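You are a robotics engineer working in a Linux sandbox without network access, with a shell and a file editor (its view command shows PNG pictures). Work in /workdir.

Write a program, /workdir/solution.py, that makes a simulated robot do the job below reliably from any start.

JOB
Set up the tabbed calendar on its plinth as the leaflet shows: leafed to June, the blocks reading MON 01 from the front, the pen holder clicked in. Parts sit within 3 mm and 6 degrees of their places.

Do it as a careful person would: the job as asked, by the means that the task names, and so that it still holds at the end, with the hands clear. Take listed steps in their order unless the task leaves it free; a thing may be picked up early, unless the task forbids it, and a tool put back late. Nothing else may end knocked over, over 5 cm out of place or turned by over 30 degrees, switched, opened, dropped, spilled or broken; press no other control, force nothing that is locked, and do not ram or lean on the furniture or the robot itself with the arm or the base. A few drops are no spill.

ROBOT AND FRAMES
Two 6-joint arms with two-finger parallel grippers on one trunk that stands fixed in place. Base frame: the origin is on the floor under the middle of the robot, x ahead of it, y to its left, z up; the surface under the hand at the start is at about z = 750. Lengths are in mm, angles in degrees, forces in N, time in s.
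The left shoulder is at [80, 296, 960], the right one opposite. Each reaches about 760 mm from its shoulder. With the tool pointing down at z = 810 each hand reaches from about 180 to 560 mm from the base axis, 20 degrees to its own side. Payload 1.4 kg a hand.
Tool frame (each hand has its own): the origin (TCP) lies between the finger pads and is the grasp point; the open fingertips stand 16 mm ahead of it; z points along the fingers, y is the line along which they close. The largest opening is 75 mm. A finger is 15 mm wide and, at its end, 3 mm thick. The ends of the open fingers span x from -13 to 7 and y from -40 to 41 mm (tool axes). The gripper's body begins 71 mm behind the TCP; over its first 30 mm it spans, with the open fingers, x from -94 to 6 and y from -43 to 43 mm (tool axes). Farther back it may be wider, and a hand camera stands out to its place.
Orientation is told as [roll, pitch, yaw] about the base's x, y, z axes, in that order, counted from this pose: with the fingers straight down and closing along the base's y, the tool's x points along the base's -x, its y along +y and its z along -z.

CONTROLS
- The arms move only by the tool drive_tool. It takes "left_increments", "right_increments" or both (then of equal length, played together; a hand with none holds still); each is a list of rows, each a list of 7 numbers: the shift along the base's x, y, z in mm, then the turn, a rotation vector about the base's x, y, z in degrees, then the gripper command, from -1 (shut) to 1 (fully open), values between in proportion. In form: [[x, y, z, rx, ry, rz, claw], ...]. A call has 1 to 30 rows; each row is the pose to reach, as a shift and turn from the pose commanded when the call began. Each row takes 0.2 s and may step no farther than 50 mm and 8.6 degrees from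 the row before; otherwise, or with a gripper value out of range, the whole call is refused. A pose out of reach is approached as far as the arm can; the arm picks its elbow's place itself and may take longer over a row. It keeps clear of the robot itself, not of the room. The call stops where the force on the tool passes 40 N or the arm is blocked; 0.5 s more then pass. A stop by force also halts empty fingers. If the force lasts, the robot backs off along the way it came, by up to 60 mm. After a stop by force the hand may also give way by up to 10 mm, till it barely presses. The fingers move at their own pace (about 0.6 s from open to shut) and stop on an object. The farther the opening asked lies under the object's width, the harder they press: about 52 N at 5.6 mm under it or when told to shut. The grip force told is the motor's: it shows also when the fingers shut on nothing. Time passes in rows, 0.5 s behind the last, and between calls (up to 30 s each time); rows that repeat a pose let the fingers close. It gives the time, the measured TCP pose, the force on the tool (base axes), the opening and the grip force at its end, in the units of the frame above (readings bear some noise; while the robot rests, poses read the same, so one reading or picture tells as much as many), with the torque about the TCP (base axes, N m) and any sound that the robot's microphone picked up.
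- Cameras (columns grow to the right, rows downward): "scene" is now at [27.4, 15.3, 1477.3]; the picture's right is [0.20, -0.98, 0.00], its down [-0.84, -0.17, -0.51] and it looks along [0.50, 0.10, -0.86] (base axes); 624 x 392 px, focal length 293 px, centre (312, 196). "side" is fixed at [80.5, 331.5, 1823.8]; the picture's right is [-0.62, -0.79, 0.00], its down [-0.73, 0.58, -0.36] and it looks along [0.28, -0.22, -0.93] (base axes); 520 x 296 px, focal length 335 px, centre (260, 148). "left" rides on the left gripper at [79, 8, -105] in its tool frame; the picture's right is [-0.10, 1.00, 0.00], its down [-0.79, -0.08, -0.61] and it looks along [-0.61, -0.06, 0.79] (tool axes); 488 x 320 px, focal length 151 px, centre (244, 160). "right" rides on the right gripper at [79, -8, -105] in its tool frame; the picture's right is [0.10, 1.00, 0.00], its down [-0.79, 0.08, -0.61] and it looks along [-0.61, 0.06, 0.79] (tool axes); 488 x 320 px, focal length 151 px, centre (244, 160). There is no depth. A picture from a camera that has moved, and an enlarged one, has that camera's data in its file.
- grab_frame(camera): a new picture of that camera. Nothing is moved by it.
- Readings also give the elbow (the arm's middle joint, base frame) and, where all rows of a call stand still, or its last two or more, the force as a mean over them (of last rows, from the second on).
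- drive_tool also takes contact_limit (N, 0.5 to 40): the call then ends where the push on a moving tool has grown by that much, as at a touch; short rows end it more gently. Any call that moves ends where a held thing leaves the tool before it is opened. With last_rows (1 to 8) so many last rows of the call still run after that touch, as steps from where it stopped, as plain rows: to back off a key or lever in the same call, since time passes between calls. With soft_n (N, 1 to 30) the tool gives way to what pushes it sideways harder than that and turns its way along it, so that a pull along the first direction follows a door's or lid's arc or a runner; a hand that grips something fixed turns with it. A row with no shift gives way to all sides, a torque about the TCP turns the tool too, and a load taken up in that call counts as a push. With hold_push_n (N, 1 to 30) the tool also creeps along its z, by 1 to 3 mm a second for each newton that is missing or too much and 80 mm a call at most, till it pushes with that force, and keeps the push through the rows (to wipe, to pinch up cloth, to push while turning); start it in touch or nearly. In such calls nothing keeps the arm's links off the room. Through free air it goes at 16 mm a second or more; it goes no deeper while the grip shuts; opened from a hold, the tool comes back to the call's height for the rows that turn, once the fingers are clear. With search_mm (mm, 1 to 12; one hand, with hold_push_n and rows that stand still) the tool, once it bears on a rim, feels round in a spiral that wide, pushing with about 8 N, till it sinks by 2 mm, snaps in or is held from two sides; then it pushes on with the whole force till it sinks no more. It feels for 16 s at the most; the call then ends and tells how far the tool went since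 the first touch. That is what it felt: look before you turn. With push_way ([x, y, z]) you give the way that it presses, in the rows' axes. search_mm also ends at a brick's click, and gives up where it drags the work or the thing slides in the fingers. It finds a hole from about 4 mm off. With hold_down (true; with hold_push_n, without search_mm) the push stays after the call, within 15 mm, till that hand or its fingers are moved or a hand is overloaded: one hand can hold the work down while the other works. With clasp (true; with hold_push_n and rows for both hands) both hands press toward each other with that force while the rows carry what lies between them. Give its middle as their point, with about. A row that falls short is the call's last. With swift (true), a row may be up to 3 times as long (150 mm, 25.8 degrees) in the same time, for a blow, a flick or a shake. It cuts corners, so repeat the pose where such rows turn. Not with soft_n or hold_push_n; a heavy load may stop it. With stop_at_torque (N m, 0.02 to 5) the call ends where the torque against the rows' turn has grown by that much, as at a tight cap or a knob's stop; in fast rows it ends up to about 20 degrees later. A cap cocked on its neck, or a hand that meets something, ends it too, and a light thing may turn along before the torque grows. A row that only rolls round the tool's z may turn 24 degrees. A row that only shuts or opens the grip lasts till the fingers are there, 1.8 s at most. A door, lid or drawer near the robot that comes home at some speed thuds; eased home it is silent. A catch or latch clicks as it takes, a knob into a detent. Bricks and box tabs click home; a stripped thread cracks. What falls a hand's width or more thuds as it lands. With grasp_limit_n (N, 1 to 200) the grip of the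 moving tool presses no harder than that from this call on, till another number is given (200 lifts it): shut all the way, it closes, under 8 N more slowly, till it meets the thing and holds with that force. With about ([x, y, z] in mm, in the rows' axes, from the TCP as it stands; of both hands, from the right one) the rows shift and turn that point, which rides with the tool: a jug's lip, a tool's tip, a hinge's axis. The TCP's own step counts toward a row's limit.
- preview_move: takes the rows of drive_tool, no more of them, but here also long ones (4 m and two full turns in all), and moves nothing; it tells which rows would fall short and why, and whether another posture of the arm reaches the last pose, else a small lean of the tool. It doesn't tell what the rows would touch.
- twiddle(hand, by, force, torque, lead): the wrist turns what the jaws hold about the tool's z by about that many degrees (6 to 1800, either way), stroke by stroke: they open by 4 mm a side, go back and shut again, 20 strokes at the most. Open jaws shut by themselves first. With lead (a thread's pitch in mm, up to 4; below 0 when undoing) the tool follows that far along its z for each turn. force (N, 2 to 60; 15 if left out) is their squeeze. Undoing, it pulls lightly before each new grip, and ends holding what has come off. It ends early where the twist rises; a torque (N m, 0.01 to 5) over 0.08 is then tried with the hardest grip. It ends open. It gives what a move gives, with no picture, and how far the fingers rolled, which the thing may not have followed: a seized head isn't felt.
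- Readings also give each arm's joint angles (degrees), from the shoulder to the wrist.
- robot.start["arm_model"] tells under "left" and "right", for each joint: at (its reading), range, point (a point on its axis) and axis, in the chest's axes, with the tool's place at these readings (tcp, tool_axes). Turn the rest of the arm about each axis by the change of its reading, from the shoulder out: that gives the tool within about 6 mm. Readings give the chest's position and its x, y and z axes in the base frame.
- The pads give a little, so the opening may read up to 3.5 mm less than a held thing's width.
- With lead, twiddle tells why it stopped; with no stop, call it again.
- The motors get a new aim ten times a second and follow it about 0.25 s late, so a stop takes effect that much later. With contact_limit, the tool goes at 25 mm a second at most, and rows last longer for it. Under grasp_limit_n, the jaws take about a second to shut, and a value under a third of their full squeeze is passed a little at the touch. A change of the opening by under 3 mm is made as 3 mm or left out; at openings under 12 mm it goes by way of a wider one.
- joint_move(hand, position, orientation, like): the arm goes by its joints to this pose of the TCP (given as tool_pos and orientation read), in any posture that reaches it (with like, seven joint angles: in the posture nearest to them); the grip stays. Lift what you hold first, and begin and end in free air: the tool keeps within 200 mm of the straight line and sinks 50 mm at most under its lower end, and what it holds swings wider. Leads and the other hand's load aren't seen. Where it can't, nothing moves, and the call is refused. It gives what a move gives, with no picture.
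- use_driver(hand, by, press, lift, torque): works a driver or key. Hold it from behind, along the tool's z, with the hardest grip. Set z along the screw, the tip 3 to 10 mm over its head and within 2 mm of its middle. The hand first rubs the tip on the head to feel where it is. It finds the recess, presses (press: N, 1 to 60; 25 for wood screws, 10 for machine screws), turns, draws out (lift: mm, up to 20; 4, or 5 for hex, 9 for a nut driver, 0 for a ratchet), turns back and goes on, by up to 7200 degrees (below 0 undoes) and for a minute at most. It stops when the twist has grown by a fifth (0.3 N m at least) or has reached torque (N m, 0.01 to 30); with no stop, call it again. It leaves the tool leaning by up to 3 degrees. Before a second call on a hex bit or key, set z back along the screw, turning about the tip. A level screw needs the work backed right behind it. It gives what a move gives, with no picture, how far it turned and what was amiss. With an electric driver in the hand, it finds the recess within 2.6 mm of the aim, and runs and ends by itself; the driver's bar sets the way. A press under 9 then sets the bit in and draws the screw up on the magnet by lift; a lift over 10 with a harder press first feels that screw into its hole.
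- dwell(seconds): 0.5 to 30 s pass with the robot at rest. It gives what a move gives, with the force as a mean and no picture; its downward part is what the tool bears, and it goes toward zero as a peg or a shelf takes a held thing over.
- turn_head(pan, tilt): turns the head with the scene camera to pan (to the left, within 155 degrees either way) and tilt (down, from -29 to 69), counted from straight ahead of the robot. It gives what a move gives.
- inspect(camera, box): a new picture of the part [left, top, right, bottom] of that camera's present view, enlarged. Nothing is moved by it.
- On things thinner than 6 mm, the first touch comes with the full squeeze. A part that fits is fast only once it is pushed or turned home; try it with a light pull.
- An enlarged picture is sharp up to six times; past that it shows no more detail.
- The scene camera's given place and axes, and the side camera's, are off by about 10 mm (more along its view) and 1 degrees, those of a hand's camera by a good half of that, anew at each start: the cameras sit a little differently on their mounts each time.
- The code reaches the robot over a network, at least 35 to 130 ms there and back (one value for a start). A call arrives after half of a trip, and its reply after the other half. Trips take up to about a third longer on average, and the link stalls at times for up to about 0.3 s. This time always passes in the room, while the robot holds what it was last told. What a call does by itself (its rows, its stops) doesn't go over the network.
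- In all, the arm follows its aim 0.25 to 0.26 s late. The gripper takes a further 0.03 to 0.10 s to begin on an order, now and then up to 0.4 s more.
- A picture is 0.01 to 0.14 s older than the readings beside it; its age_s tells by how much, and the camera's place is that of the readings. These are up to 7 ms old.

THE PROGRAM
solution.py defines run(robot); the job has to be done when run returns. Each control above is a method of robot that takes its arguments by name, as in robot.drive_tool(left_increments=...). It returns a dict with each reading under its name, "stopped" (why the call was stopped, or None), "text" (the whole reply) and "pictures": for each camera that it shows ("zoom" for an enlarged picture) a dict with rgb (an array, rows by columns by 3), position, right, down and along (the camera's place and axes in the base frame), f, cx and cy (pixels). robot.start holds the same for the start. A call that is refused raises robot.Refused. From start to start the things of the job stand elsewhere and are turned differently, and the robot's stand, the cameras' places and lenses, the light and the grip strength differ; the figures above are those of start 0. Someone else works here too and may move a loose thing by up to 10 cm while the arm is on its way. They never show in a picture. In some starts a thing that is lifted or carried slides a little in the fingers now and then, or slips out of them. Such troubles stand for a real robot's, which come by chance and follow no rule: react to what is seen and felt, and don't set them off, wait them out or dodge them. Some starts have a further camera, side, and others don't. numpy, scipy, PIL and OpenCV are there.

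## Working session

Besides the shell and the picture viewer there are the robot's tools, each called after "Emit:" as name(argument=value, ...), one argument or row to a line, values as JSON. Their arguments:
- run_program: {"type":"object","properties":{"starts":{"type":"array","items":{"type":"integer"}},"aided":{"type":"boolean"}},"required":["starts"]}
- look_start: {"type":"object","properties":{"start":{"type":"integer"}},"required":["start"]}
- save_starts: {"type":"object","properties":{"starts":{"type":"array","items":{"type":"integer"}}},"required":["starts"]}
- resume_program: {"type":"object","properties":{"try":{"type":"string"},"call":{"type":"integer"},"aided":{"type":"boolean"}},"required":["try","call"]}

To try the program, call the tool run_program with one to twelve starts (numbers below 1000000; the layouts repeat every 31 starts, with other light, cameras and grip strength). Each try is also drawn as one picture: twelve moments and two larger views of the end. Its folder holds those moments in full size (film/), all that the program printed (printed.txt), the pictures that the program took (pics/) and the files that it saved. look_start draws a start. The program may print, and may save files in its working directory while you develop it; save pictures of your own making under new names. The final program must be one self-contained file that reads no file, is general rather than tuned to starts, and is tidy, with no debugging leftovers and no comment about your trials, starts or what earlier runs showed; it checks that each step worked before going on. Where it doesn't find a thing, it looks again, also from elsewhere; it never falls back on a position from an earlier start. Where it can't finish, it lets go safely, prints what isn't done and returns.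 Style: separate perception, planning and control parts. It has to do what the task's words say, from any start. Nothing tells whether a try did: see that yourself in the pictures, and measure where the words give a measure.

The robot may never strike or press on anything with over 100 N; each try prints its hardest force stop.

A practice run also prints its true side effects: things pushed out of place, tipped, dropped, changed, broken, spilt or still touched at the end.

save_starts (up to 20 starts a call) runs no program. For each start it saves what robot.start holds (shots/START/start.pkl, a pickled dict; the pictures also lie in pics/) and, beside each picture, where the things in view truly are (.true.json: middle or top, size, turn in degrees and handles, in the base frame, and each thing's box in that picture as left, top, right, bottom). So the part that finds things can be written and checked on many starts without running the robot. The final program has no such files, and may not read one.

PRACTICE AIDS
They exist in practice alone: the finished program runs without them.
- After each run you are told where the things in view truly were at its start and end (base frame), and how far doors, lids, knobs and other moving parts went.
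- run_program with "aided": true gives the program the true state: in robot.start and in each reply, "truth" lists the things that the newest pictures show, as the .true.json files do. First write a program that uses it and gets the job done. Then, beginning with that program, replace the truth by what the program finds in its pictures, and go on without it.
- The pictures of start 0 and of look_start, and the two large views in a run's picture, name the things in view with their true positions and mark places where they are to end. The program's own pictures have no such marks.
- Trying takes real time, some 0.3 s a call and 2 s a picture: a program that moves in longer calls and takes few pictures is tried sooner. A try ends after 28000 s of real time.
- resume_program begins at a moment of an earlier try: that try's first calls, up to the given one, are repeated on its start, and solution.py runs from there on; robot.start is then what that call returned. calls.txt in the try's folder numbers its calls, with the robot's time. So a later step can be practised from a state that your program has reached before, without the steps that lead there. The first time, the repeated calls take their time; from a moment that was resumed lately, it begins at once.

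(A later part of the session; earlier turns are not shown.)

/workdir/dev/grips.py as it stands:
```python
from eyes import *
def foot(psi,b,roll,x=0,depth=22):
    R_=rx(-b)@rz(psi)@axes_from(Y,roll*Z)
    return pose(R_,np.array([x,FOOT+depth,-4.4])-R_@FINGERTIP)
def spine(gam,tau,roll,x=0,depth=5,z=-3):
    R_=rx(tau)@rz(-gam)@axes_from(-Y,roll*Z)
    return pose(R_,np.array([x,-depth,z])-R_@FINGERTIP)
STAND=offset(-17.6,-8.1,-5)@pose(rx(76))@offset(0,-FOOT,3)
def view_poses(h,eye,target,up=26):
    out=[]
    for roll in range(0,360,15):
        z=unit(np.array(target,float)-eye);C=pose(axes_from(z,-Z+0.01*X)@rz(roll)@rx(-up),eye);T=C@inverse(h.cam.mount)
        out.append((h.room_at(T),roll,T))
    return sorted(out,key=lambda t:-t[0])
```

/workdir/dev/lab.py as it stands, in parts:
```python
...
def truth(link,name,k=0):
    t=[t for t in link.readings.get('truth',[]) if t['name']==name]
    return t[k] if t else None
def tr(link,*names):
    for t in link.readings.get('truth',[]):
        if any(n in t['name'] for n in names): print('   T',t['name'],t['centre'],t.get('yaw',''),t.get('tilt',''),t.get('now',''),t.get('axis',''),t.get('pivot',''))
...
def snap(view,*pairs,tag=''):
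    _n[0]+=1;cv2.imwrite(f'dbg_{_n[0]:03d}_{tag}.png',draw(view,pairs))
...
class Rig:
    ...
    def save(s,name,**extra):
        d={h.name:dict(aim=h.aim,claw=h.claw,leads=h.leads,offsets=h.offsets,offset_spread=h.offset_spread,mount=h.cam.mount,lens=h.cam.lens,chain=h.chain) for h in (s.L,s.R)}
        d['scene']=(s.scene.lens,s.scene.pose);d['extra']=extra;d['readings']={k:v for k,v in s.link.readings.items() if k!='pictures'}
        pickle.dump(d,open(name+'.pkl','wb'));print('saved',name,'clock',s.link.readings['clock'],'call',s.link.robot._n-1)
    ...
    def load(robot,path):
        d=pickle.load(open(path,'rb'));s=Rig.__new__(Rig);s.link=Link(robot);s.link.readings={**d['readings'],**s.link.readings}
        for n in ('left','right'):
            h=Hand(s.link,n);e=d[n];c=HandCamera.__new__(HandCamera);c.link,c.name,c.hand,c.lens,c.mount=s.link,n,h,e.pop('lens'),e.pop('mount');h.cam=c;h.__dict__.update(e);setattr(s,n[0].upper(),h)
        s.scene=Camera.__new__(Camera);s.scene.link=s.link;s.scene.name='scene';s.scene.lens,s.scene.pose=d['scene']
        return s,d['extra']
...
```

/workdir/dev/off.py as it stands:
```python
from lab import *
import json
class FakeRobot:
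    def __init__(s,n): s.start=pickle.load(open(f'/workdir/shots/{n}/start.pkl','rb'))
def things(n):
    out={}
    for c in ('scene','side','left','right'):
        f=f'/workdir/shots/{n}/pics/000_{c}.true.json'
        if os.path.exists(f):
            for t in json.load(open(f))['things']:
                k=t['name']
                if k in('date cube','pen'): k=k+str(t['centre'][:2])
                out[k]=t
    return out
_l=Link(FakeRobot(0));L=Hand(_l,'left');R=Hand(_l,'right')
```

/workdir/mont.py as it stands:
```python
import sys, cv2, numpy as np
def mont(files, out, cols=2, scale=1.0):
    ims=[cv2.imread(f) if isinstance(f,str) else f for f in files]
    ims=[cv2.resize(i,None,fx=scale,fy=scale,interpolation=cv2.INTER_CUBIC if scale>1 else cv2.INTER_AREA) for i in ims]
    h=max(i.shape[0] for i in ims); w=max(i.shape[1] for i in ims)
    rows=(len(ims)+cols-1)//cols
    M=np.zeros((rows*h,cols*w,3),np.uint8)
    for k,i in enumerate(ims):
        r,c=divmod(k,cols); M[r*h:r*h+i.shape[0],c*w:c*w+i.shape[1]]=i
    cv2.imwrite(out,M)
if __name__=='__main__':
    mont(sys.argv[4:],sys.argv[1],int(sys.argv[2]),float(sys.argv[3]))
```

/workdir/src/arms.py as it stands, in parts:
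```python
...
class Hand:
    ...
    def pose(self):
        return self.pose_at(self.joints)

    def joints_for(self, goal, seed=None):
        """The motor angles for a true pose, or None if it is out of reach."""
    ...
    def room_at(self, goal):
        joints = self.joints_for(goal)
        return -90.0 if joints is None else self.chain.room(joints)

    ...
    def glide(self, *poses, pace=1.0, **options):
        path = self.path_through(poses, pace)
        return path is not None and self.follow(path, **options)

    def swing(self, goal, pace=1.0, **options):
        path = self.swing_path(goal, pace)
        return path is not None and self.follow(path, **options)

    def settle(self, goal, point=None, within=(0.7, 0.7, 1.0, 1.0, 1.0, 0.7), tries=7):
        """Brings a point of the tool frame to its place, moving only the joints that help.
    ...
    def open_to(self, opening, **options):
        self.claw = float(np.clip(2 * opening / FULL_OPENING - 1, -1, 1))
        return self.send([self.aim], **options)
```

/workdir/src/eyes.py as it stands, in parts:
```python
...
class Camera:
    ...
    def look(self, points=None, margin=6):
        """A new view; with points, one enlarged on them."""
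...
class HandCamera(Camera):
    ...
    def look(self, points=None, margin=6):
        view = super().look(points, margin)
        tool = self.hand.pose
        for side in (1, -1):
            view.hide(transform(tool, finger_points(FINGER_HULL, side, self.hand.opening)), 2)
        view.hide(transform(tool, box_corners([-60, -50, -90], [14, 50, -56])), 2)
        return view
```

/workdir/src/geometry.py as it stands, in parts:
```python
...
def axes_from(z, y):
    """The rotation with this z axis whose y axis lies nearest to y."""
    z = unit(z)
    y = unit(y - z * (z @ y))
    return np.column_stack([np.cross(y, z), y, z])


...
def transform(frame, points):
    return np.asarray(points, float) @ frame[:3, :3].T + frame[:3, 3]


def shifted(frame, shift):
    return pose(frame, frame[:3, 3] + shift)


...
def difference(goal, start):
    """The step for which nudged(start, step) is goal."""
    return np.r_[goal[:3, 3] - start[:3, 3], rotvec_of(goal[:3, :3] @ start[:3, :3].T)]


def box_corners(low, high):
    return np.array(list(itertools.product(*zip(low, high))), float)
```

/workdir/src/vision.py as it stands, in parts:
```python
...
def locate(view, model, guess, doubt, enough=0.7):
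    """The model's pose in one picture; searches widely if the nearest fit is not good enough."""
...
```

Emit:
resume_program(
  try="018_start1",
  call=103,
  aided=true,
)

```text
start 1: the program ran to its end; ended at 148 s after 26 calls; force stops 0; side effects: none; picture: runs/019_start1/film.png
truly, at the start (base frame, mm): calendar plinth middle [446.0, 68.0, 764.0], turned -94.0 degrees; date cube middle [398.0, -157.0, 770.0], turned -68.0 degrees; tabbed calendar middle [426.0, 386.0, 794.0], turned -90.0 degrees; weekday block middle [357.0, -223.0, 770.0], turned -82.0 degrees; date cube middle [472.0, -331.0, 770.0], turned 153.0 degrees; desk pen middle [526.0, -244.0, 827.0], turned -90.0 degrees; pen holder middle [527.0, -186.0, 807.0], turned -90.0 degrees; desk pad middle [429.0, 86.0, 752.0], turned -90.0 degrees; pen middle [440.0, -610.0, 755.0], turned -10.0 degrees; back board middle [415.0, 386.0, 792.0], turned to -0.0 degrees (shut 0.0, open 28.0); tabbed january leaf middle [435.0, 384.0, 798.0], turned to -0.0 degrees (shut 0.0, open 329.0); tabbed march leaf middle [436.0, 384.0, 798.0], turned to -0.0 degrees (shut 0.0, open 329.0); tabbed may leaf middle [436.0, 384.0, 797.0], turned to -0.0 degrees (shut 0.0, open 329.0); tabbed july leaf middle [436.0, 384.0, 797.0], turned to -0.0 degrees (shut 0.0, open 329.0); tabbed september leaf middle [437.0, 384.0, 796.0], turned to -0.0 degrees (shut 0.0, open 329.0); pen middle [400.0, -655.0, 755.0], turned 5.0 degrees
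truly, at the end (base frame, mm): calendar plinth middle [446.0, 68.0, 764.0], turned -94.0 degrees; date cube middle [398.0, -157.0, 770.0], turned -68.0 degrees; tabbed calendar middle [461.0, 84.0, 855.0], turned -94.0 degrees; weekday block middle [357.0, -223.0, 770.0], turned -82.0 degrees; date cube middle [472.0, -331.0, 770.0], turned 153.0 degrees; desk pen middle [526.0, -244.0, 827.0], turned -90.0 degrees; pen holder middle [527.0, -186.0, 807.0], turned -90.0 degrees; tabbed november leaf middle [462.0, 82.0, 866.0], turned to -0.0 degrees (shut 0.0, open 329.0); tabbed september leaf middle [461.0, 82.0, 865.0], turned to -0.0 degrees (shut 0.0, open 329.0); tabbed july leaf middle [460.0, 82.0, 865.0], turned to -0.0 degrees (shut 0.0, open 329.0); tabbed may leaf middle [460.0, 82.0, 865.0], turned to -0.0 degrees (shut 0.0, open 329.0); tabbed march leaf middle [459.0, 82.0, 865.0], turned to -0.0 degrees (shut 0.0, open 329.0); tabbed january leaf middle [459.0, 82.0, 865.0], turned to -0.0 degrees (shut 0.0, open 329.0); tabbed december leaf middle [462.0, 86.0, 865.0], turned to -0.0 degrees (shut 0.0, open 329.0); tabbed october leaf middle [462.0, 86.0, 865.0], turned to -0.0 degrees (shut 0.0, open 329.0); tabbed august leaf middle [461.0, 86.0, 865.0], turned to -0.0 degrees (shut 0.0, open 329.0)
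truly, parts that move: back board turns from 0 (shut) to 28 (open) degrees: -0 at the start, -0 to -0 on the way, -0 at the end; tabbed january leaf turns from 0 (shut) to 329 (open) degrees: -0 at the start, -0 to -0 on the way, -0 at the end; tabbed march leaf turns from 0 (shut) to 329 (open) degrees: -0 at the start, -0 to -0 on the way, -0 at the end; tabbed may leaf turns from 0 (shut) to 329 (open) degrees: -0 at the start, -0 to -0 on the way, -0 at the end; tabbed july leaf turns from 0 (shut) to 329 (open) degrees: -0 at the start, -0 to -0 on the way, -0 at the end; tabbed september leaf turns from 0 (shut) to 329 (open) degrees: -0 at the start, -0 to -0 on the way, -0 at the end; tabbed november leaf turns from 0 (shut) to 329 (open) degrees: -0 at the start, -0 to -0 on the way, -0 at the end; tabbed december leaf turns from 0 (shut) to 329 (open) degrees: -0 at the start, -0 to -0 on the way, -0 at the end
[(45, 180), (41, 165), (38, 195), (36, 150), (32, 135), (30, 210), (28, 120), (24, 105)] [[ -0.4   0.8   0.5 379.1]
 [  0.5   0.6  -0.6 208.4]
 [ -0.8  -0.1  -0.6 954.9]
 [  0.    0.    0.    1. ]]
True
up25 0.67 83 0.83 96 foot [-6.2  4.  18.1  0.7  0.7 -0.2] arm says [-1.1  0.5 24.7 -0.1 -0.  -0.2] [0.5 0.3 0.2 0.1 0.2 0.1]
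True
up12 0.74 91 0.85 70 foot [ 0.3 -2.5 12.5  0.  -0.2  0.1] arm says [ 0.8 -0.5 12.8 -0.2 -0.2  0.1] [0.5 0.3 0.2 0.1 0.2 0.1]
True
up12 0.71 88 0.8 74 foot [-0.4  0.7 12.1  0.4 -0.1  0.2] arm says [-0.5 -0.  11.8  0.1 -0.1  0.1] [0.5 0.3 0.2 0.1 0.2 0.1]
saved above clock 140.1 call 13
[-0.1  0.5  0.2]
down5 0.69 86 0.87 72 foot [ 0.5  0.2  4.6  0.   0.1 -0.1] arm says [ 0.3  0.1  4.6  0.1  0.1 -0.1] [0.5 0.3 0.2 0.1 0.2 0.1]
[3.  1.4 0.8]
down0 0.66 83 0.86 72 foot [ 0.2 -0.2 -0.4 -0.2  0.2 -0.1] arm says [ 0.4 -0.  -0.6  0.1  0.   0. ] [0.5 0.3 0.2 0.1 0.2 0.1]
[2.4 1.5 2.1]
down-4 0.68 84 0.87 73 foot [-0.3  0.1 -0.4 -0.4  0.2 -0.2] arm says [-1.8  0.2 -0.8  0.3  0.3  0. ] [0.5 0.3 0.2 0.1 0.2 0.1]
   T tabbed calendar [461.0, 84.0, 855.0] -94.0 76   
free 0.24 26 0.76 77 foot [ 26.4 -42.2  56.2  -0.2   1.8   1.7] arm says [16.7  9.1 51.   4.   3.9  0.6] [1.3 4.4 0.5 0.3 0.5 0.5]
   T tabbed calendar [461.0, 84.0, 855.0] -94.0 76   
saved stood clock 146.7 call 26
```

```bash
cd /workdir && ./dbg 019 2 1 dbg_001 dbg_003 dbg_006 dbg_007 ; tail -1 runs/019_start1/calls.txt | cut -c1-200
```

```text
dbg_001_up25.png dbg_003_up12.png dbg_006_down-4.png dbg_007_free.png
129 147.7 s inspect
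```

View /tmp/a.png

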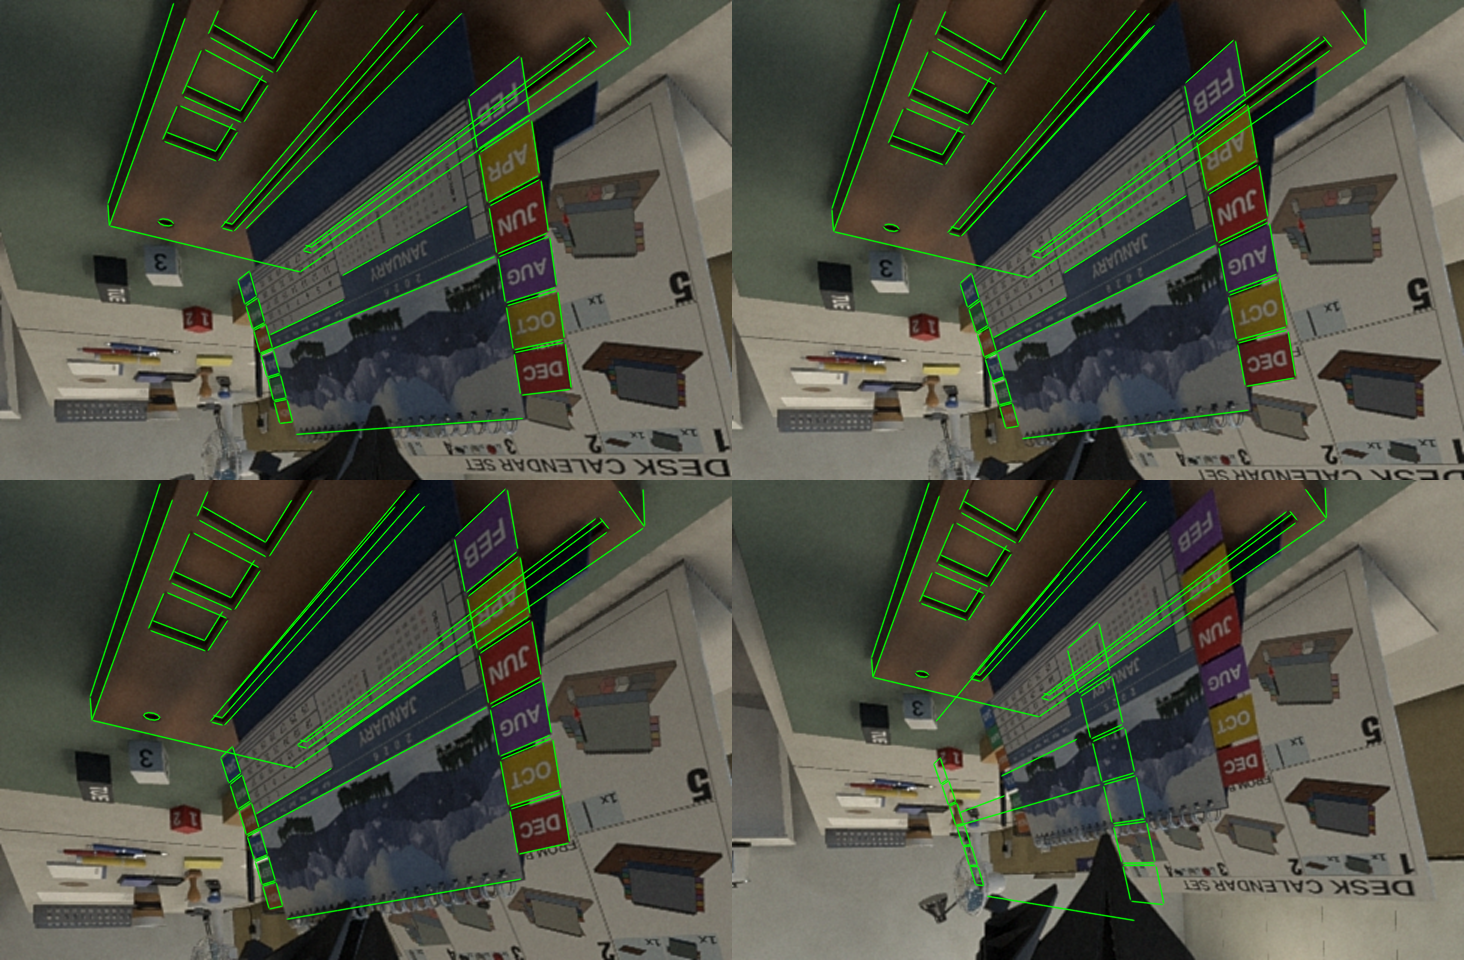

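```bash
cd /workdir && cat > solution.py <<'E'
import sys; sys.path.insert(0,'/workdir/dev')
from lab import *
from grips import *
def run(robot):
    g,ex=Rig.load(robot,'/workdir/runs/019_start1/stood.pkl');P=ex['P'];L,R=g.L,g.R
    L.swing(pose(TOOL_DOWN,[260,450,1020]))
    C=P@STAND
    Rt=P[:3,:3]@axes_from(rz(-25)@ry(-20)@-X,Z)
    def at(C,x,r,a):
        tip=transform(C,[x,0,0]+rx(-a)@[0,-r,0]);return pose(Rt,tip-Rt@FINGERTIP)
    print([round(R.room_at(at(C,112,90,a))) for a in range(-15,200,30)])
    R.open_to(0)
    R.glide(shifted(R.pose,P[:3,:3]@[40,-30,0]));R.swing(at(C,175,80,25))
    v=R.cam.look();f=locate(v,CALENDAR_EDGES,C,(6,6,6,1,1,1),0.6);snap(v,(CALENDAR_EDGES,f.frame),tag='near')
    print(f.support,f.count,difference(f.frame,C),f.spread);C=f.frame
    R.glide(at(C,150,93,-12),pace=0.5);R.settle(at(C,150,93,-12),within=(1.5,)*6,tries=3);R.glide(at(C,117,93,-12),pace=0.3)
    def see():
        g.scene.look(transform(P,box_corners([-170,-110,-20],[260,200,320])));R.cam.look();tr(g.link,'tabbed cal','may','june','july')
    see()
    R.glide(*[at(C,117,93,a) for a in (0,10,20)],at(C,105,90,35),pace=0.3);see()
    R.glide(*[at(C,100,88,a) for a in range(50,160,15)],pace=0.4);see()
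    R.glide(*[at(C,100,88,a) for a in (170,180,190,200)],pace=0.2);print(g.link.readings['text'][-200:]);see()
    R.glide(at(C,170,100,180));see()
    g.save('leafed',P=P)
E
```

```text
(no output)
```

Emit:
resume_program(
  try="019_start1",
  call=129,
  aided=true,
)

```text
start 1: the program ran to its end; ended at 171 s after 22 calls; force stops 0; side effects: none; picture: runs/020_start1/film.png
truly, at the start (base frame, mm): calendar plinth middle [446.0, 68.0, 764.0], turned -94.0 degrees; date cube middle [398.0, -157.0, 770.0], turned -68.0 degrees; tabbed calendar middle [426.0, 386.0, 794.0], turned -90.0 degrees; weekday block middle [357.0, -223.0, 770.0], turned -82.0 degrees; date cube middle [472.0, -331.0, 770.0], turned 153.0 degrees; desk pen middle [526.0, -244.0, 827.0], turned -90.0 degrees; pen holder middle [527.0, -186.0, 807.0], turned -90.0 degrees; desk pad middle [429.0, 86.0, 752.0], turned -90.0 degrees; pen middle [440.0, -610.0, 755.0], turned -10.0 degrees; back board middle [415.0, 386.0, 792.0], turned to -0.0 degrees (shut 0.0, open 28.0); tabbed january leaf middle [435.0, 384.0, 798.0], turned to -0.0 degrees (shut 0.0, open 329.0); tabbed march leaf middle [436.0, 384.0, 798.0], turned to -0.0 degrees (shut 0.0, open 329.0); tabbed may leaf middle [436.0, 384.0, 797.0], turned to -0.0 degrees (shut 0.0, open 329.0); tabbed july leaf middle [436.0, 384.0, 797.0], turned to -0.0 degrees (shut 0.0, open 329.0); tabbed september leaf middle [437.0, 384.0, 796.0], turned to -0.0 degrees (shut 0.0, open 329.0); pen middle [400.0, -655.0, 755.0], turned 5.0 degrees
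truly, at the end (base frame, mm): calendar plinth middle [446.0, 68.0, 764.0], turned -94.0 degrees; date cube middle [398.0, -157.0, 770.0], turned -68.0 degrees; tabbed calendar middle [478.0, 77.0, 861.0], turned -87.0 degrees; weekday block middle [357.0, -223.0, 770.0], turned -82.0 degrees; date cube middle [472.0, -331.0, 770.0], turned 153.0 degrees; desk pen middle [526.0, -244.0, 827.0], turned -90.0 degrees; pen holder middle [527.0, -186.0, 807.0], turned -90.0 degrees; tabbed november leaf middle [479.0, 75.0, 871.0], turned to -0.0 degrees (shut 0.0, open 329.0); tabbed september leaf middle [478.0, 75.0, 871.0], turned to -0.0 degrees (shut 0.0, open 329.0); tabbed july leaf middle [478.0, 75.0, 871.0], turned to -0.0 degrees (shut 0.0, open 329.0); tabbed december leaf middle [479.0, 79.0, 871.0], turned to -0.0 degrees (shut 0.0, open 329.0); tabbed may leaf middle [510.0, 76.0, 871.0], turned to 333.8 degrees (shut 0.0, open 329.0); tabbed october leaf middle [478.0, 79.0, 871.0], turned to -0.0 degrees (shut 0.0, open 329.0); tabbed march leaf middle [509.0, 76.0, 870.0], turned to 333.8 degrees (shut 0.0, open 329.0); tabbed august leaf middle [478.0, 79.0, 871.0], turned to -0.0 degrees (shut 0.0, open 329.0); tabbed june leaf middle [477.0, 79.0, 871.0], turned to -0.0 degrees (shut 0.0, open 329.0)
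truly, parts that move: back board turns from 0 (shut) to 28 (open) degrees: -0 at the start, -0 to 27.8 on the way, 27.8 at the end; tabbed january leaf turns from 0 (shut) to 329 (open) degrees: -0 at the start, -0 to 330.4 on the way, 330.4 at the end; tabbed march leaf turns from 0 (shut) to 329 (open) degrees: -0 at the start, -0 to 333.8 on the way, 333.8 at the end; tabbed may leaf turns from 0 (shut) to 329 (open) degrees: -0 at the start, -0 to 333.8 on the way, 333.8 at the end; tabbed july leaf turns from 0 (shut) to 329 (open) degrees: -0 at the start, -0 to -0 on the way, -0 at the end; tabbed september leaf turns from 0 (shut) to 329 (open) degrees: -0 at the start, -0 to -0 on the way, -0 at the end; tabbed november leaf turns from 0 (shut) to 329 (open) degrees: -0 at the start, -0 to -0 on the way, -0 at the end; tabbed december leaf turns from 0 (shut) to 329 (open) degrees: -0 at the start, -0 to -0 on the way, -0 at the end
[34, 28, 28, 28, 35, 46, 48, 46]
0.7521022077119068 97 [ 0.2 -1.2 -2.9 -0.3 -0.   0.1] [0.8 0.6 0.3 0.1 0.3 0.2]
   T tabbed calendar [461.0, 84.0, 855.0] -94.0 76   
   T tabbed july leaf [460.0, 82.0, 865.0]   -0.0 [0.07, 1.0, 0.0] [479.0, 83.0, 935.0]
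   T tabbed may leaf [460.0, 82.0, 865.0]   -0.0 [0.07, 1.0, 0.0] [479.0, 83.0, 935.0]
   T tabbed calendar [461.0, 90.0, 855.0] -96.0 76   
   T tabbed may leaf [420.0, 92.0, 894.0]   39.9 [0.1, 1.0, 0.0] [480.0, 88.0, 935.0]
   T tabbed july leaf [461.0, 88.0, 865.0]   -0.0 [0.1, 1.0, 0.0] [480.0, 88.0, 935.0]
   T tabbed june leaf [461.0, 92.0, 865.0]   -0.0 [0.1, 1.0, 0.0] [480.0, 88.0, 935.0]
   T tabbed calendar [456.0, 96.0, 861.0] -98.0 77   
   T tabbed may leaf [476.0, 99.0, 1013.0]   166.9 [0.13, 0.99, -0.05] [474.0, 98.0, 941.0]
   T tabbed july leaf [456.0, 94.0, 871.0]   -0.0 [0.13, 0.99, -0.05] [474.0, 98.0, 941.0]
9, 1207.0]
right joints allow a turn about the tool's z of: [50.0, -190.0]
chest position: [0.1, 0.0, 960.1]
chest axes: [[1.0, 0.0, 0.0], [0.0, 1.0, 0.0], [0.0, 0.0, 1.0]]
head pan, tilt: [4.6, 56.7]
   T tabbed calendar [476.0, 86.0, 865.0] -89.0 75   
   T tabbed may leaf [525.0, 94.0, 1010.0]   185.9 [-0.02, 1.0, -0.06] [497.0, 92.0, 944.0]
   T tabbed july leaf [476.0, 85.0, 875.0]   -0.0 [-0.02, 1.0, -0.06] [497.0, 92.0, 944.0]
   T tabbed calendar [478.0, 77.0, 861.0] -87.0 78   
   T tabbed july leaf [478.0, 75.0, 871.0]   -0.0 [-0.04, 1.0, 0.0] [493.0, 78.0, 941.0]
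   T tabbed may leaf [510.0, 76.0, 871.0]   333.8 [-0.04, 1.0, 0.0] [493.0, 78.0, 941.0]
   T tabbed june leaf [477.0, 79.0, 871.0]   -0.0 [-0.04, 1.0, 0.0] [493.0, 78.0, 941.0]
saved leafed clock 170.9 call 22
```

```bash
cd /workdir && python3 mont.py /tmp/a.png 3 0.85 runs/020_start1/dbg_001* $(ls runs/020_start1/pics/*zoom.png) ; tail -1 runs/020_start1/calls.txt | cut -c1-200
```

```text
151 171.1 s grab_frame
```

View /tmp/a.png

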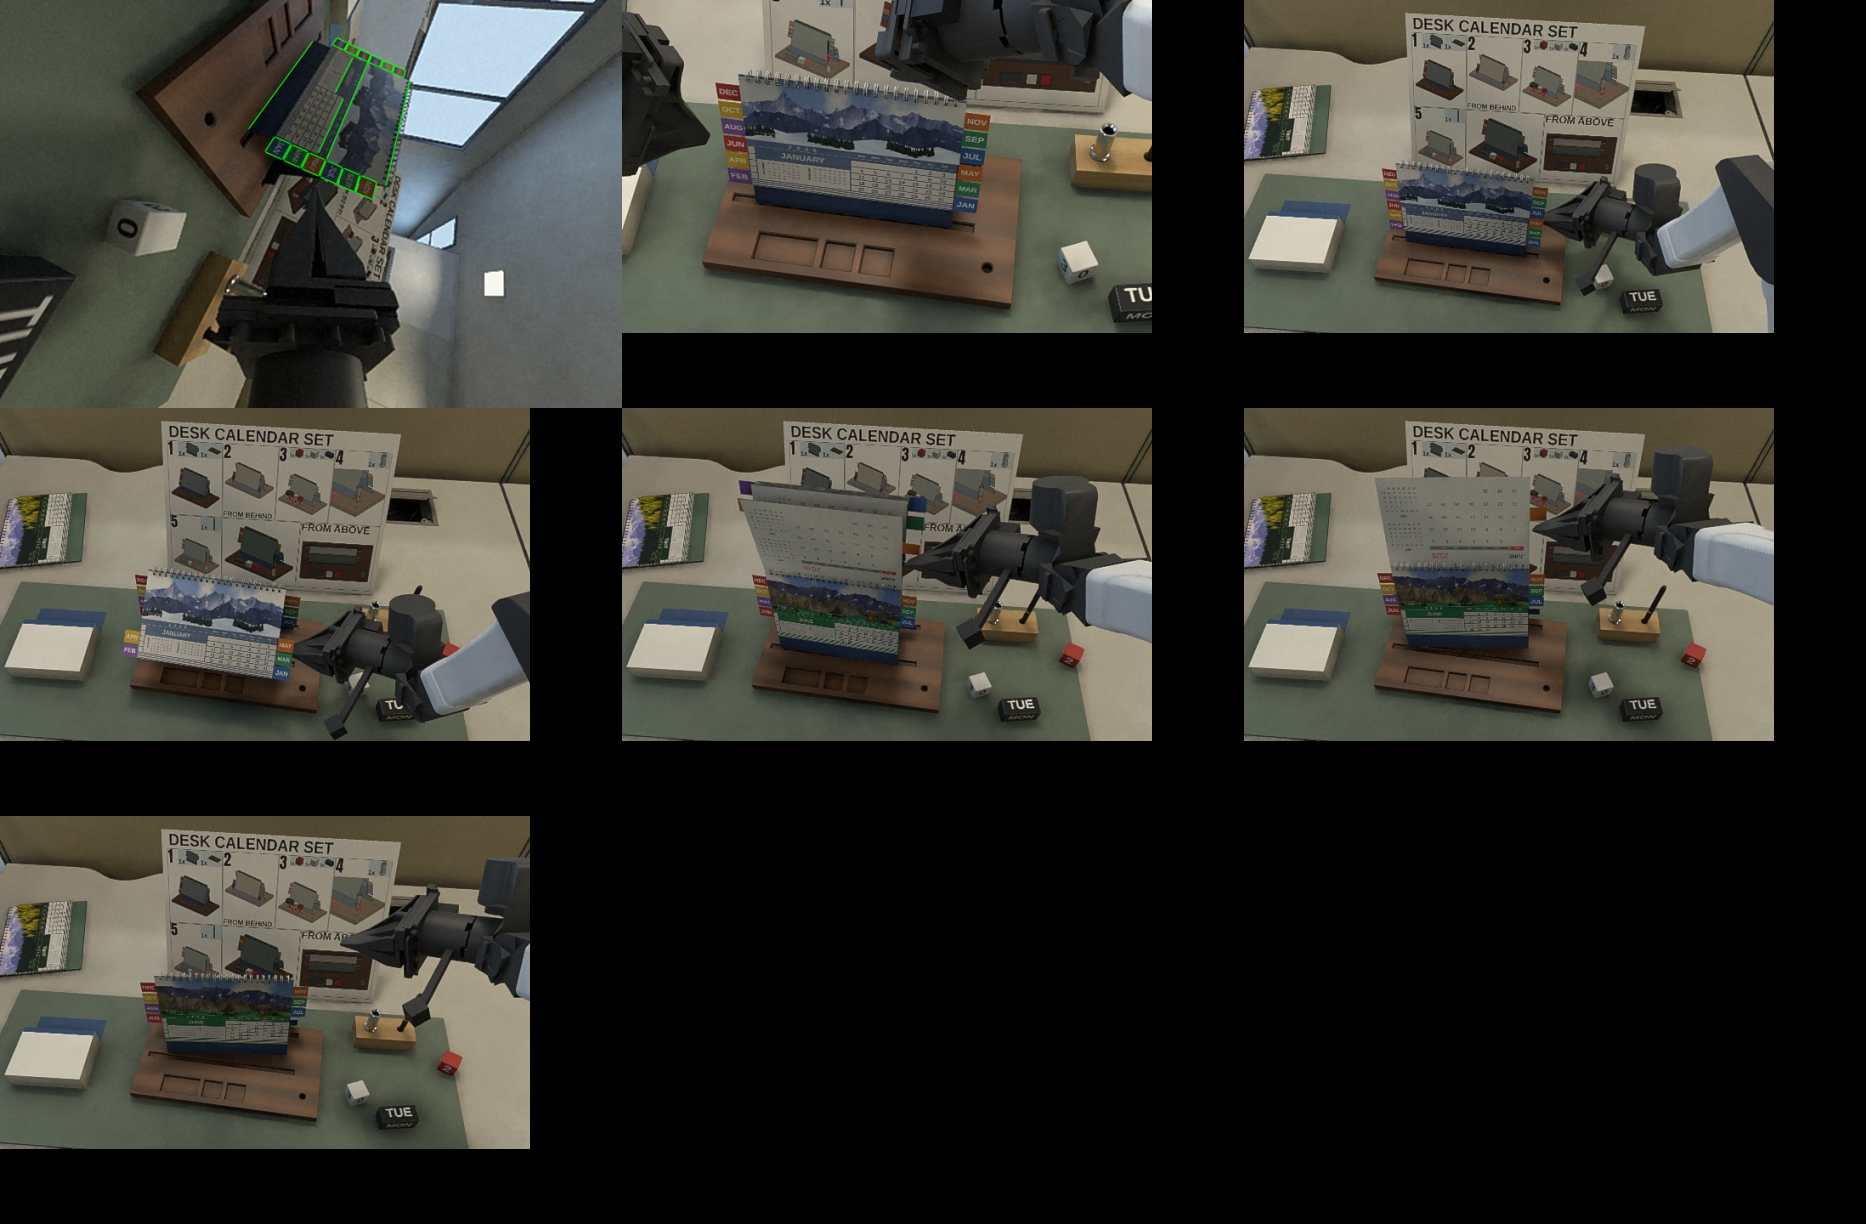

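```bash
cd /workdir && python3 - <<'E'
import cv2,glob,sys
sys.path.insert(0,'.');from mont import mont
fs=sorted(glob.glob('runs/020_start1/pics/*right.png'))[1:5]
mont([cv2.imread(f)[30:220,130:370] for f in fs],'/tmp/a.png',2,2.6)
E
```

```text
(no output)
```

View /tmp/a.png

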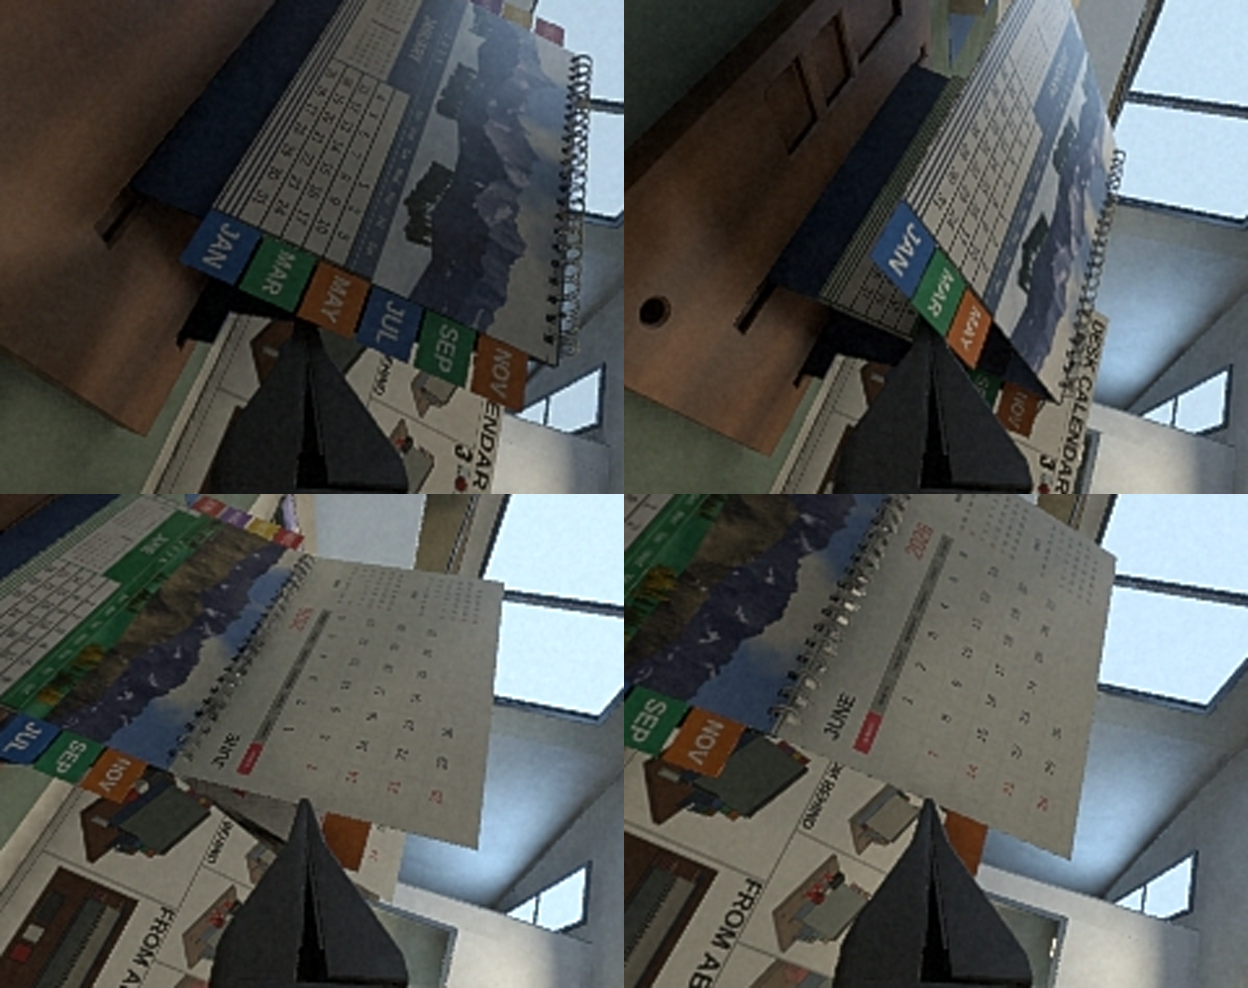

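```bash
cd /workdir && cat >> dev/grips.py <<'E'
def leaf_pose(a,r=86,x=133,K=(-21,2.5,2),lag0=35,tilts=((0,20,76,180),(22,20,0,0)),yaws=((0,40,76,180),(14,22,28,28))):
    """tool pose in the standing calendar's frame"""
    up=STAND[:3,:3].T
    z=up@rz(-np.interp(a,*yaws))@ry(-np.interp(a,*tilts))@-X
    rolled=min(a,125)-lag0
    R_=axes_from(z,rx(-rolled)@Z)
    return pose(R_,np.array([x,0,0])+rx(-a)@[0,-r,2]-R_@np.array(K))
E
cat > /tmp/t.py <<'E'
from off import *
from grips import *
PL=[]
for n in range(20):
    t=things(n)['calendar plinth']
    PL.append(pose(rz(t['yaw'] if t['yaw']<0 else -90),np.array(t['centre'])+[0,0,9]))
for a in (-12,0,20,40,60,76,100,130,160,185):
    T=STAND@leaf_pose(a)
    r=[R.room_at(P@T) for P in PL]
    print(a,np.round(r).astype(int),'cam',transform(T,[82,-8,-105]),'tip',transform(leaf_pose(a),FINGERTIP),R.joints_for(PL[1]@T).round())
E
./py /tmp/t.py
```

```text
-12 [40 39 20 31 19 38 31 32 13 31 34 34 36  9 38 28 39 24 24 13] cam [256.5  60.8  44.2] tip [128.2 -98.1 -33.8] [ 18.  33. 127. -35.  41. -63.]
0 [40 40 23 31 22 38 31 33 21 31 34 34 36 19 38 24 39 24 24 21] cam [256.8  26.7  36.5] tip [ 128.3 -102.1  -13.6] [ 19.  30. 131. -37.  42. -51.]
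20 [44 36 23 34 22 42 34 36 21 34 38 38 31 20 42 17 40 24 25 21] cam [251.1 -38.6  33.7] tip [127.7 -99.1  19.6] [ 21.  25. 139. -46.  46. -28.]
40 [31 24 19 34 19 30 34 32 16 33 32 32 23 14 37  9 26 21 23 17] cam [ 226.9 -103.6   37.3] tip [123.2 -84.3  50.4] [ 22.  25. 147. -64.  49.   4.]
60 [ 16   8  18  21  17  14  20  13  14  13  14  14   5  11  22 -90  10  20  20  14] cam [ 194.3 -154.8   65.9] tip [117.6 -58.3  74.8] [ 22.  26. 152. -80.  51.  36.]Traceback (most recent call last):
  File "/tmp/t.py", line 10, in <module>
    print(a,np.round(r).astype(int),'cam',transform(T,[82,-8,-105]),'tip',transform(leaf_pose(a),FINGERTIP),R.joints_for(PL[1]@T).round())
                                                                                                            ^^^^^^^^^^^^^^^^^^^^^^^^^^^
AttributeError: 'NoneType' object has no attribute 'round'
```

```bash
cd /workdir && sed -i 's/tilts=((0,20,76,180),(22,20,0,0)),yaws=((0,40,76,180),(14,22,28,28))/tilts=((0,20,76,180),(22,20,16,12)),yaws=((0,40,76,180),(14,20,24,28))/' dev/grips.py && ./py /tmp/t.py
```

```text
-12 [40 39 20 31 19 38 31 32 13 31 34 34 36  9 38 28 39 24 24 13] cam [256.5  60.8  44.2] tip [128.2 -98.1 -33.8] [ 18.  33. 127. -35.  41. -63.]
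0 [40 40 23 31 22 38 31 33 21 31 34 34 36 19 38 24 39 24 24 21] cam [256.8  26.7  36.5] tip [ 128.3 -102.1  -13.6] [ 19.  30. 131. -37.  42. -51.]
20 [43 37 22 33 22 41 33 35 20 33 37 37 32 19 41 18 40 23 24 20] cam [251.3 -36.9  33.6] tip [127.5 -99.2  19.8] [ 21.  26. 138. -45.  45. -28.]
40 [45 32 22 35 22 41 35 37 20 35 39 39 26 19 44 13 35 24 25 20] cam [237.  -98.4  49.8] tip [125.4 -85.3  50.6] [ 22.  20. 143. -48.  49.  -4.]
60 [42 29 22 36 22 38 36 35 19 34 37 37 24 18 46 11 32 24 25 20] cam [ 215.1 -149.    85.9] tip [121.8 -61.3  75.2] [ 22.  14. 146. -47.  51.  21.]
76 [41 28 22 37 22 38 37 34 19 33 36 36 23 18 47 11 31 24 26 20] cam [ 195.3 -175.7  127.3] tip [118.5 -36.3  87.7] [ 22.   9. 147. -46.  52.  41.]
100 [44 31 22 37 21 40 36 37 19 36 39 39 26 17 47 14 34 24 25 19] cam [ 174.1 -184.1  198.5] tip [114.8   5.4  92.4] [ 21.   6. 144. -40.  51.  67.]
130 [27 27 22 33 22 28 34 32 19 34 31 31 30 18 28 21 28 24 26 20] cam [ 160.8 -155.2  270.5] tip [112.5  52.5  74. ] [ 19.   6. 137. -35.  50.  91.]
160 [27 27 23 32 23 28 32 31 20 32 30 30 29 19 28 26 27 25 26 21] cam [ 158.8 -114.5  283.2] tip [112.3  77.5  36.6] [ 16.  11. 128. -32.  49.  91.]
185 [26 27 24 31 24 27 31 30 21 31 29 29 29 20 27 26 27 26 27 22] cam [157.4 -78.5 276.5] tip [112.1  81.7  -0.7] [ 15.  19. 121. -33.  48.  91.]
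```

```bash
cd /workdir && sed -i 's/K=(-21,2.5,2)/K=(-26,2.5,-5)/' dev/grips.py && cat > solution.py <<'E'
import sys; sys.path.insert(0,'/workdir/dev')
from lab import *
from grips import *
def run(robot):
    g,ex=Rig.load(robot,'/workdir/runs/019_start1/stood.pkl');P=ex['P'];L,R=g.L,g.R
    L.swing(pose(TOOL_DOWN,[260,450,1020]))
    C=P@STAND
    R.open_to(0)
    R.glide(shifted(R.pose,P[:3,:3]@[40,-30,0]));R.swing(C@leaf_pose(45,x=180))
    v=R.cam.look();f=locate(v,CALENDAR_EDGES,C,(6,6,6,1,1,1),0.6);snap(v,(CALENDAR_EDGES,f.frame),tag='near')
    print(f.support,f.count,difference(f.frame,C),f.spread);C=f.frame
    def see(a):
        g.scene.look(transform(P,box_corners([-170,-110,-20],[260,200,320])));R.cam.look()
        t=truth(g.link,'tabbed may leaf');c=truth(g.link,'tabbed calendar');print(a,t['now'],t['axis'],t['pivot'],c['centre'],c['yaw'],c['tilt'])
    R.glide(*[C@leaf_pose(a,x=165) for a in (30,10,-8)],pace=0.6);R.settle(C@leaf_pose(-8,x=165),within=(1.5,)*6,tries=3);R.glide(C@leaf_pose(-8),pace=0.3)
    see(-8);last=-8
    for end in (20,60,100,140,170,195):
        R.glide(*[C@leaf_pose(a) for a in np.linspace(last,end,8)[1:]]);last=end;see(end)
    R.glide(C@leaf_pose(180,x=180));see(0)
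    g.save('leafed',P=P)
E
```

```text
(no output)
```

Emit:
resume_program(
  try="019_start1",
  call=129,
  aided=true,
)

```text
start 1: the program ran to its end; ended at 175 s after 31 calls; force stops 0; side effects: none; picture: runs/021_start1/film.png
truly, at the start (base frame, mm): calendar plinth middle [446.0, 68.0, 764.0], turned -94.0 degrees; date cube middle [398.0, -157.0, 770.0], turned -68.0 degrees; tabbed calendar middle [426.0, 386.0, 794.0], turned -90.0 degrees; weekday block middle [357.0, -223.0, 770.0], turned -82.0 degrees; date cube middle [472.0, -331.0, 770.0], turned 153.0 degrees; desk pen middle [526.0, -244.0, 827.0], turned -90.0 degrees; pen holder middle [527.0, -186.0, 807.0], turned -90.0 degrees; desk pad middle [429.0, 86.0, 752.0], turned -90.0 degrees; pen middle [440.0, -610.0, 755.0], turned -10.0 degrees; back board middle [415.0, 386.0, 792.0], turned to -0.0 degrees (shut 0.0, open 28.0); tabbed january leaf middle [435.0, 384.0, 798.0], turned to -0.0 degrees (shut 0.0, open 329.0); tabbed march leaf middle [436.0, 384.0, 798.0], turned to -0.0 degrees (shut 0.0, open 329.0); tabbed may leaf middle [436.0, 384.0, 797.0], turned to -0.0 degrees (shut 0.0, open 329.0); tabbed july leaf middle [436.0, 384.0, 797.0], turned to -0.0 degrees (shut 0.0, open 329.0); tabbed september leaf middle [437.0, 384.0, 796.0], turned to -0.0 degrees (shut 0.0, open 329.0); pen middle [400.0, -655.0, 755.0], turned 5.0 degrees
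truly, at the end (base frame, mm): calendar plinth middle [446.0, 68.0, 764.0], turned -94.0 degrees; date cube middle [398.0, -157.0, 770.0], turned -68.0 degrees; tabbed calendar middle [460.0, 89.0, 855.0], turned -95.0 degrees; weekday block middle [357.0, -223.0, 770.0], turned -82.0 degrees; date cube middle [472.0, -331.0, 770.0], turned 153.0 degrees; desk pen middle [526.0, -244.0, 827.0], turned -90.0 degrees; pen holder middle [527.0, -186.0, 807.0], turned -90.0 degrees; tabbed may leaf middle [497.0, 84.0, 865.0], turned to 329.6 degrees (shut 0.0, open 329.0); tabbed march leaf middle [497.0, 84.0, 864.0], turned to 329.6 degrees (shut 0.0, open 329.0); tabbed november leaf middle [461.0, 87.0, 866.0], turned to -0.0 degrees (shut 0.0, open 329.0); tabbed january leaf middle [496.0, 84.0, 864.0], turned to 329.6 degrees (shut 0.0, open 329.0); tabbed september leaf middle [460.0, 87.0, 865.0], turned to -0.0 degrees (shut 0.0, open 329.0); tabbed july leaf middle [460.0, 87.0, 865.0], turned to -0.0 degrees (shut 0.0, open 329.0); tabbed april leaf middle [497.0, 88.0, 864.0], turned to 329.6 degrees (shut 0.0, open 329.0); tabbed february leaf middle [497.0, 88.0, 864.0], turned to 329.6 degrees (shut 0.0, open 329.0); tabbed december leaf middle [462.0, 91.0, 865.0], turned to -0.0 degrees (shut 0.0, open 329.0)
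truly, parts that move: back board turns from 0 (shut) to 28 (open) degrees: -0 at the start, -0 to 27.8 on the way, 27.8 at the end; tabbed january leaf turns from 0 (shut) to 329 (open) degrees: -0 at the start, -0 to 329.6 on the way, 329.6 at the end; tabbed march leaf turns from 0 (shut) to 329 (open) degrees: -0 at the start, -0 to 329.6 on the way, 329.6 at the end; tabbed may leaf turns from 0 (shut) to 329 (open) degrees: -0 at the start, -0 to 329.6 on the way, 329.6 at the end; tabbed july leaf turns from 0 (shut) to 329 (open) degrees: -0 at the start, -0 to -0 on the way, -0 at the end; tabbed september leaf turns from 0 (shut) to 329 (open) degrees: -0 at the start, -0 to -0 on the way, -0 at the end; tabbed november leaf turns from 0 (shut) to 329 (open) degrees: -0 at the start, -0 to -0 on the way, -0 at the end; tabbed december leaf turns from 0 (shut) to 329 (open) degrees: -0 at the start, -0 to -0 on the way, -0 at the end
0.7487463334810769 65 [ 5.1  0.1  0.3 -0.3 -0.1 -1.2] [0.9 1.5 0.3 0.2 0.5 0.4]
-8 -0.0 [0.07, 1.0, 0.0] [479.0, 83.0, 935.0] [461.0, 84.0, 855.0] -94.0 76
20 14.4 [0.07, 1.0, 0.0] [479.0, 83.0, 934.0] [461.0, 84.0, 855.0] -94.0 76
60 52.9 [0.09, 1.0, 0.0] [480.0, 88.0, 934.0] [462.0, 89.0, 855.0] -95.0 76
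100 93.5 [0.11, 0.99, -0.02] [487.0, 91.0, 939.0] [465.0, 92.0, 860.0] -96.0 74
140 144.4 [0.09, 1.0, 0.0] [480.0, 88.0, 935.0] [461.0, 89.0, 855.0] -95.0 76
170 322.8 [0.08, 1.0, 0.0] [479.0, 88.0, 935.0] [460.0, 89.0, 855.0] -95.0 76
195 329.6 [0.08, 1.0, 0.0] [479.0, 88.0, 935.0] [460.0, 89.0, 855.0] -95.0 76
0 329.6 [0.08, 1.0, 0.0] [479.0, 88.0, 935.0] [460.0, 89.0, 855.0] -95.0 76
saved leafed clock 174.9 call 31
```

```bash
cd /workdir && python3 - <<'E'
import cv2,glob,sys
sys.path.insert(0,'.');from mont import mont
fs=sorted(glob.glob('runs/021_start1/pics/*right.png'))[1:]
mont([cv2.imread(f)[20:210,130:370] for f in fs],'/tmp/a.png',4,1.6)
E
```

```text
(no output)
```

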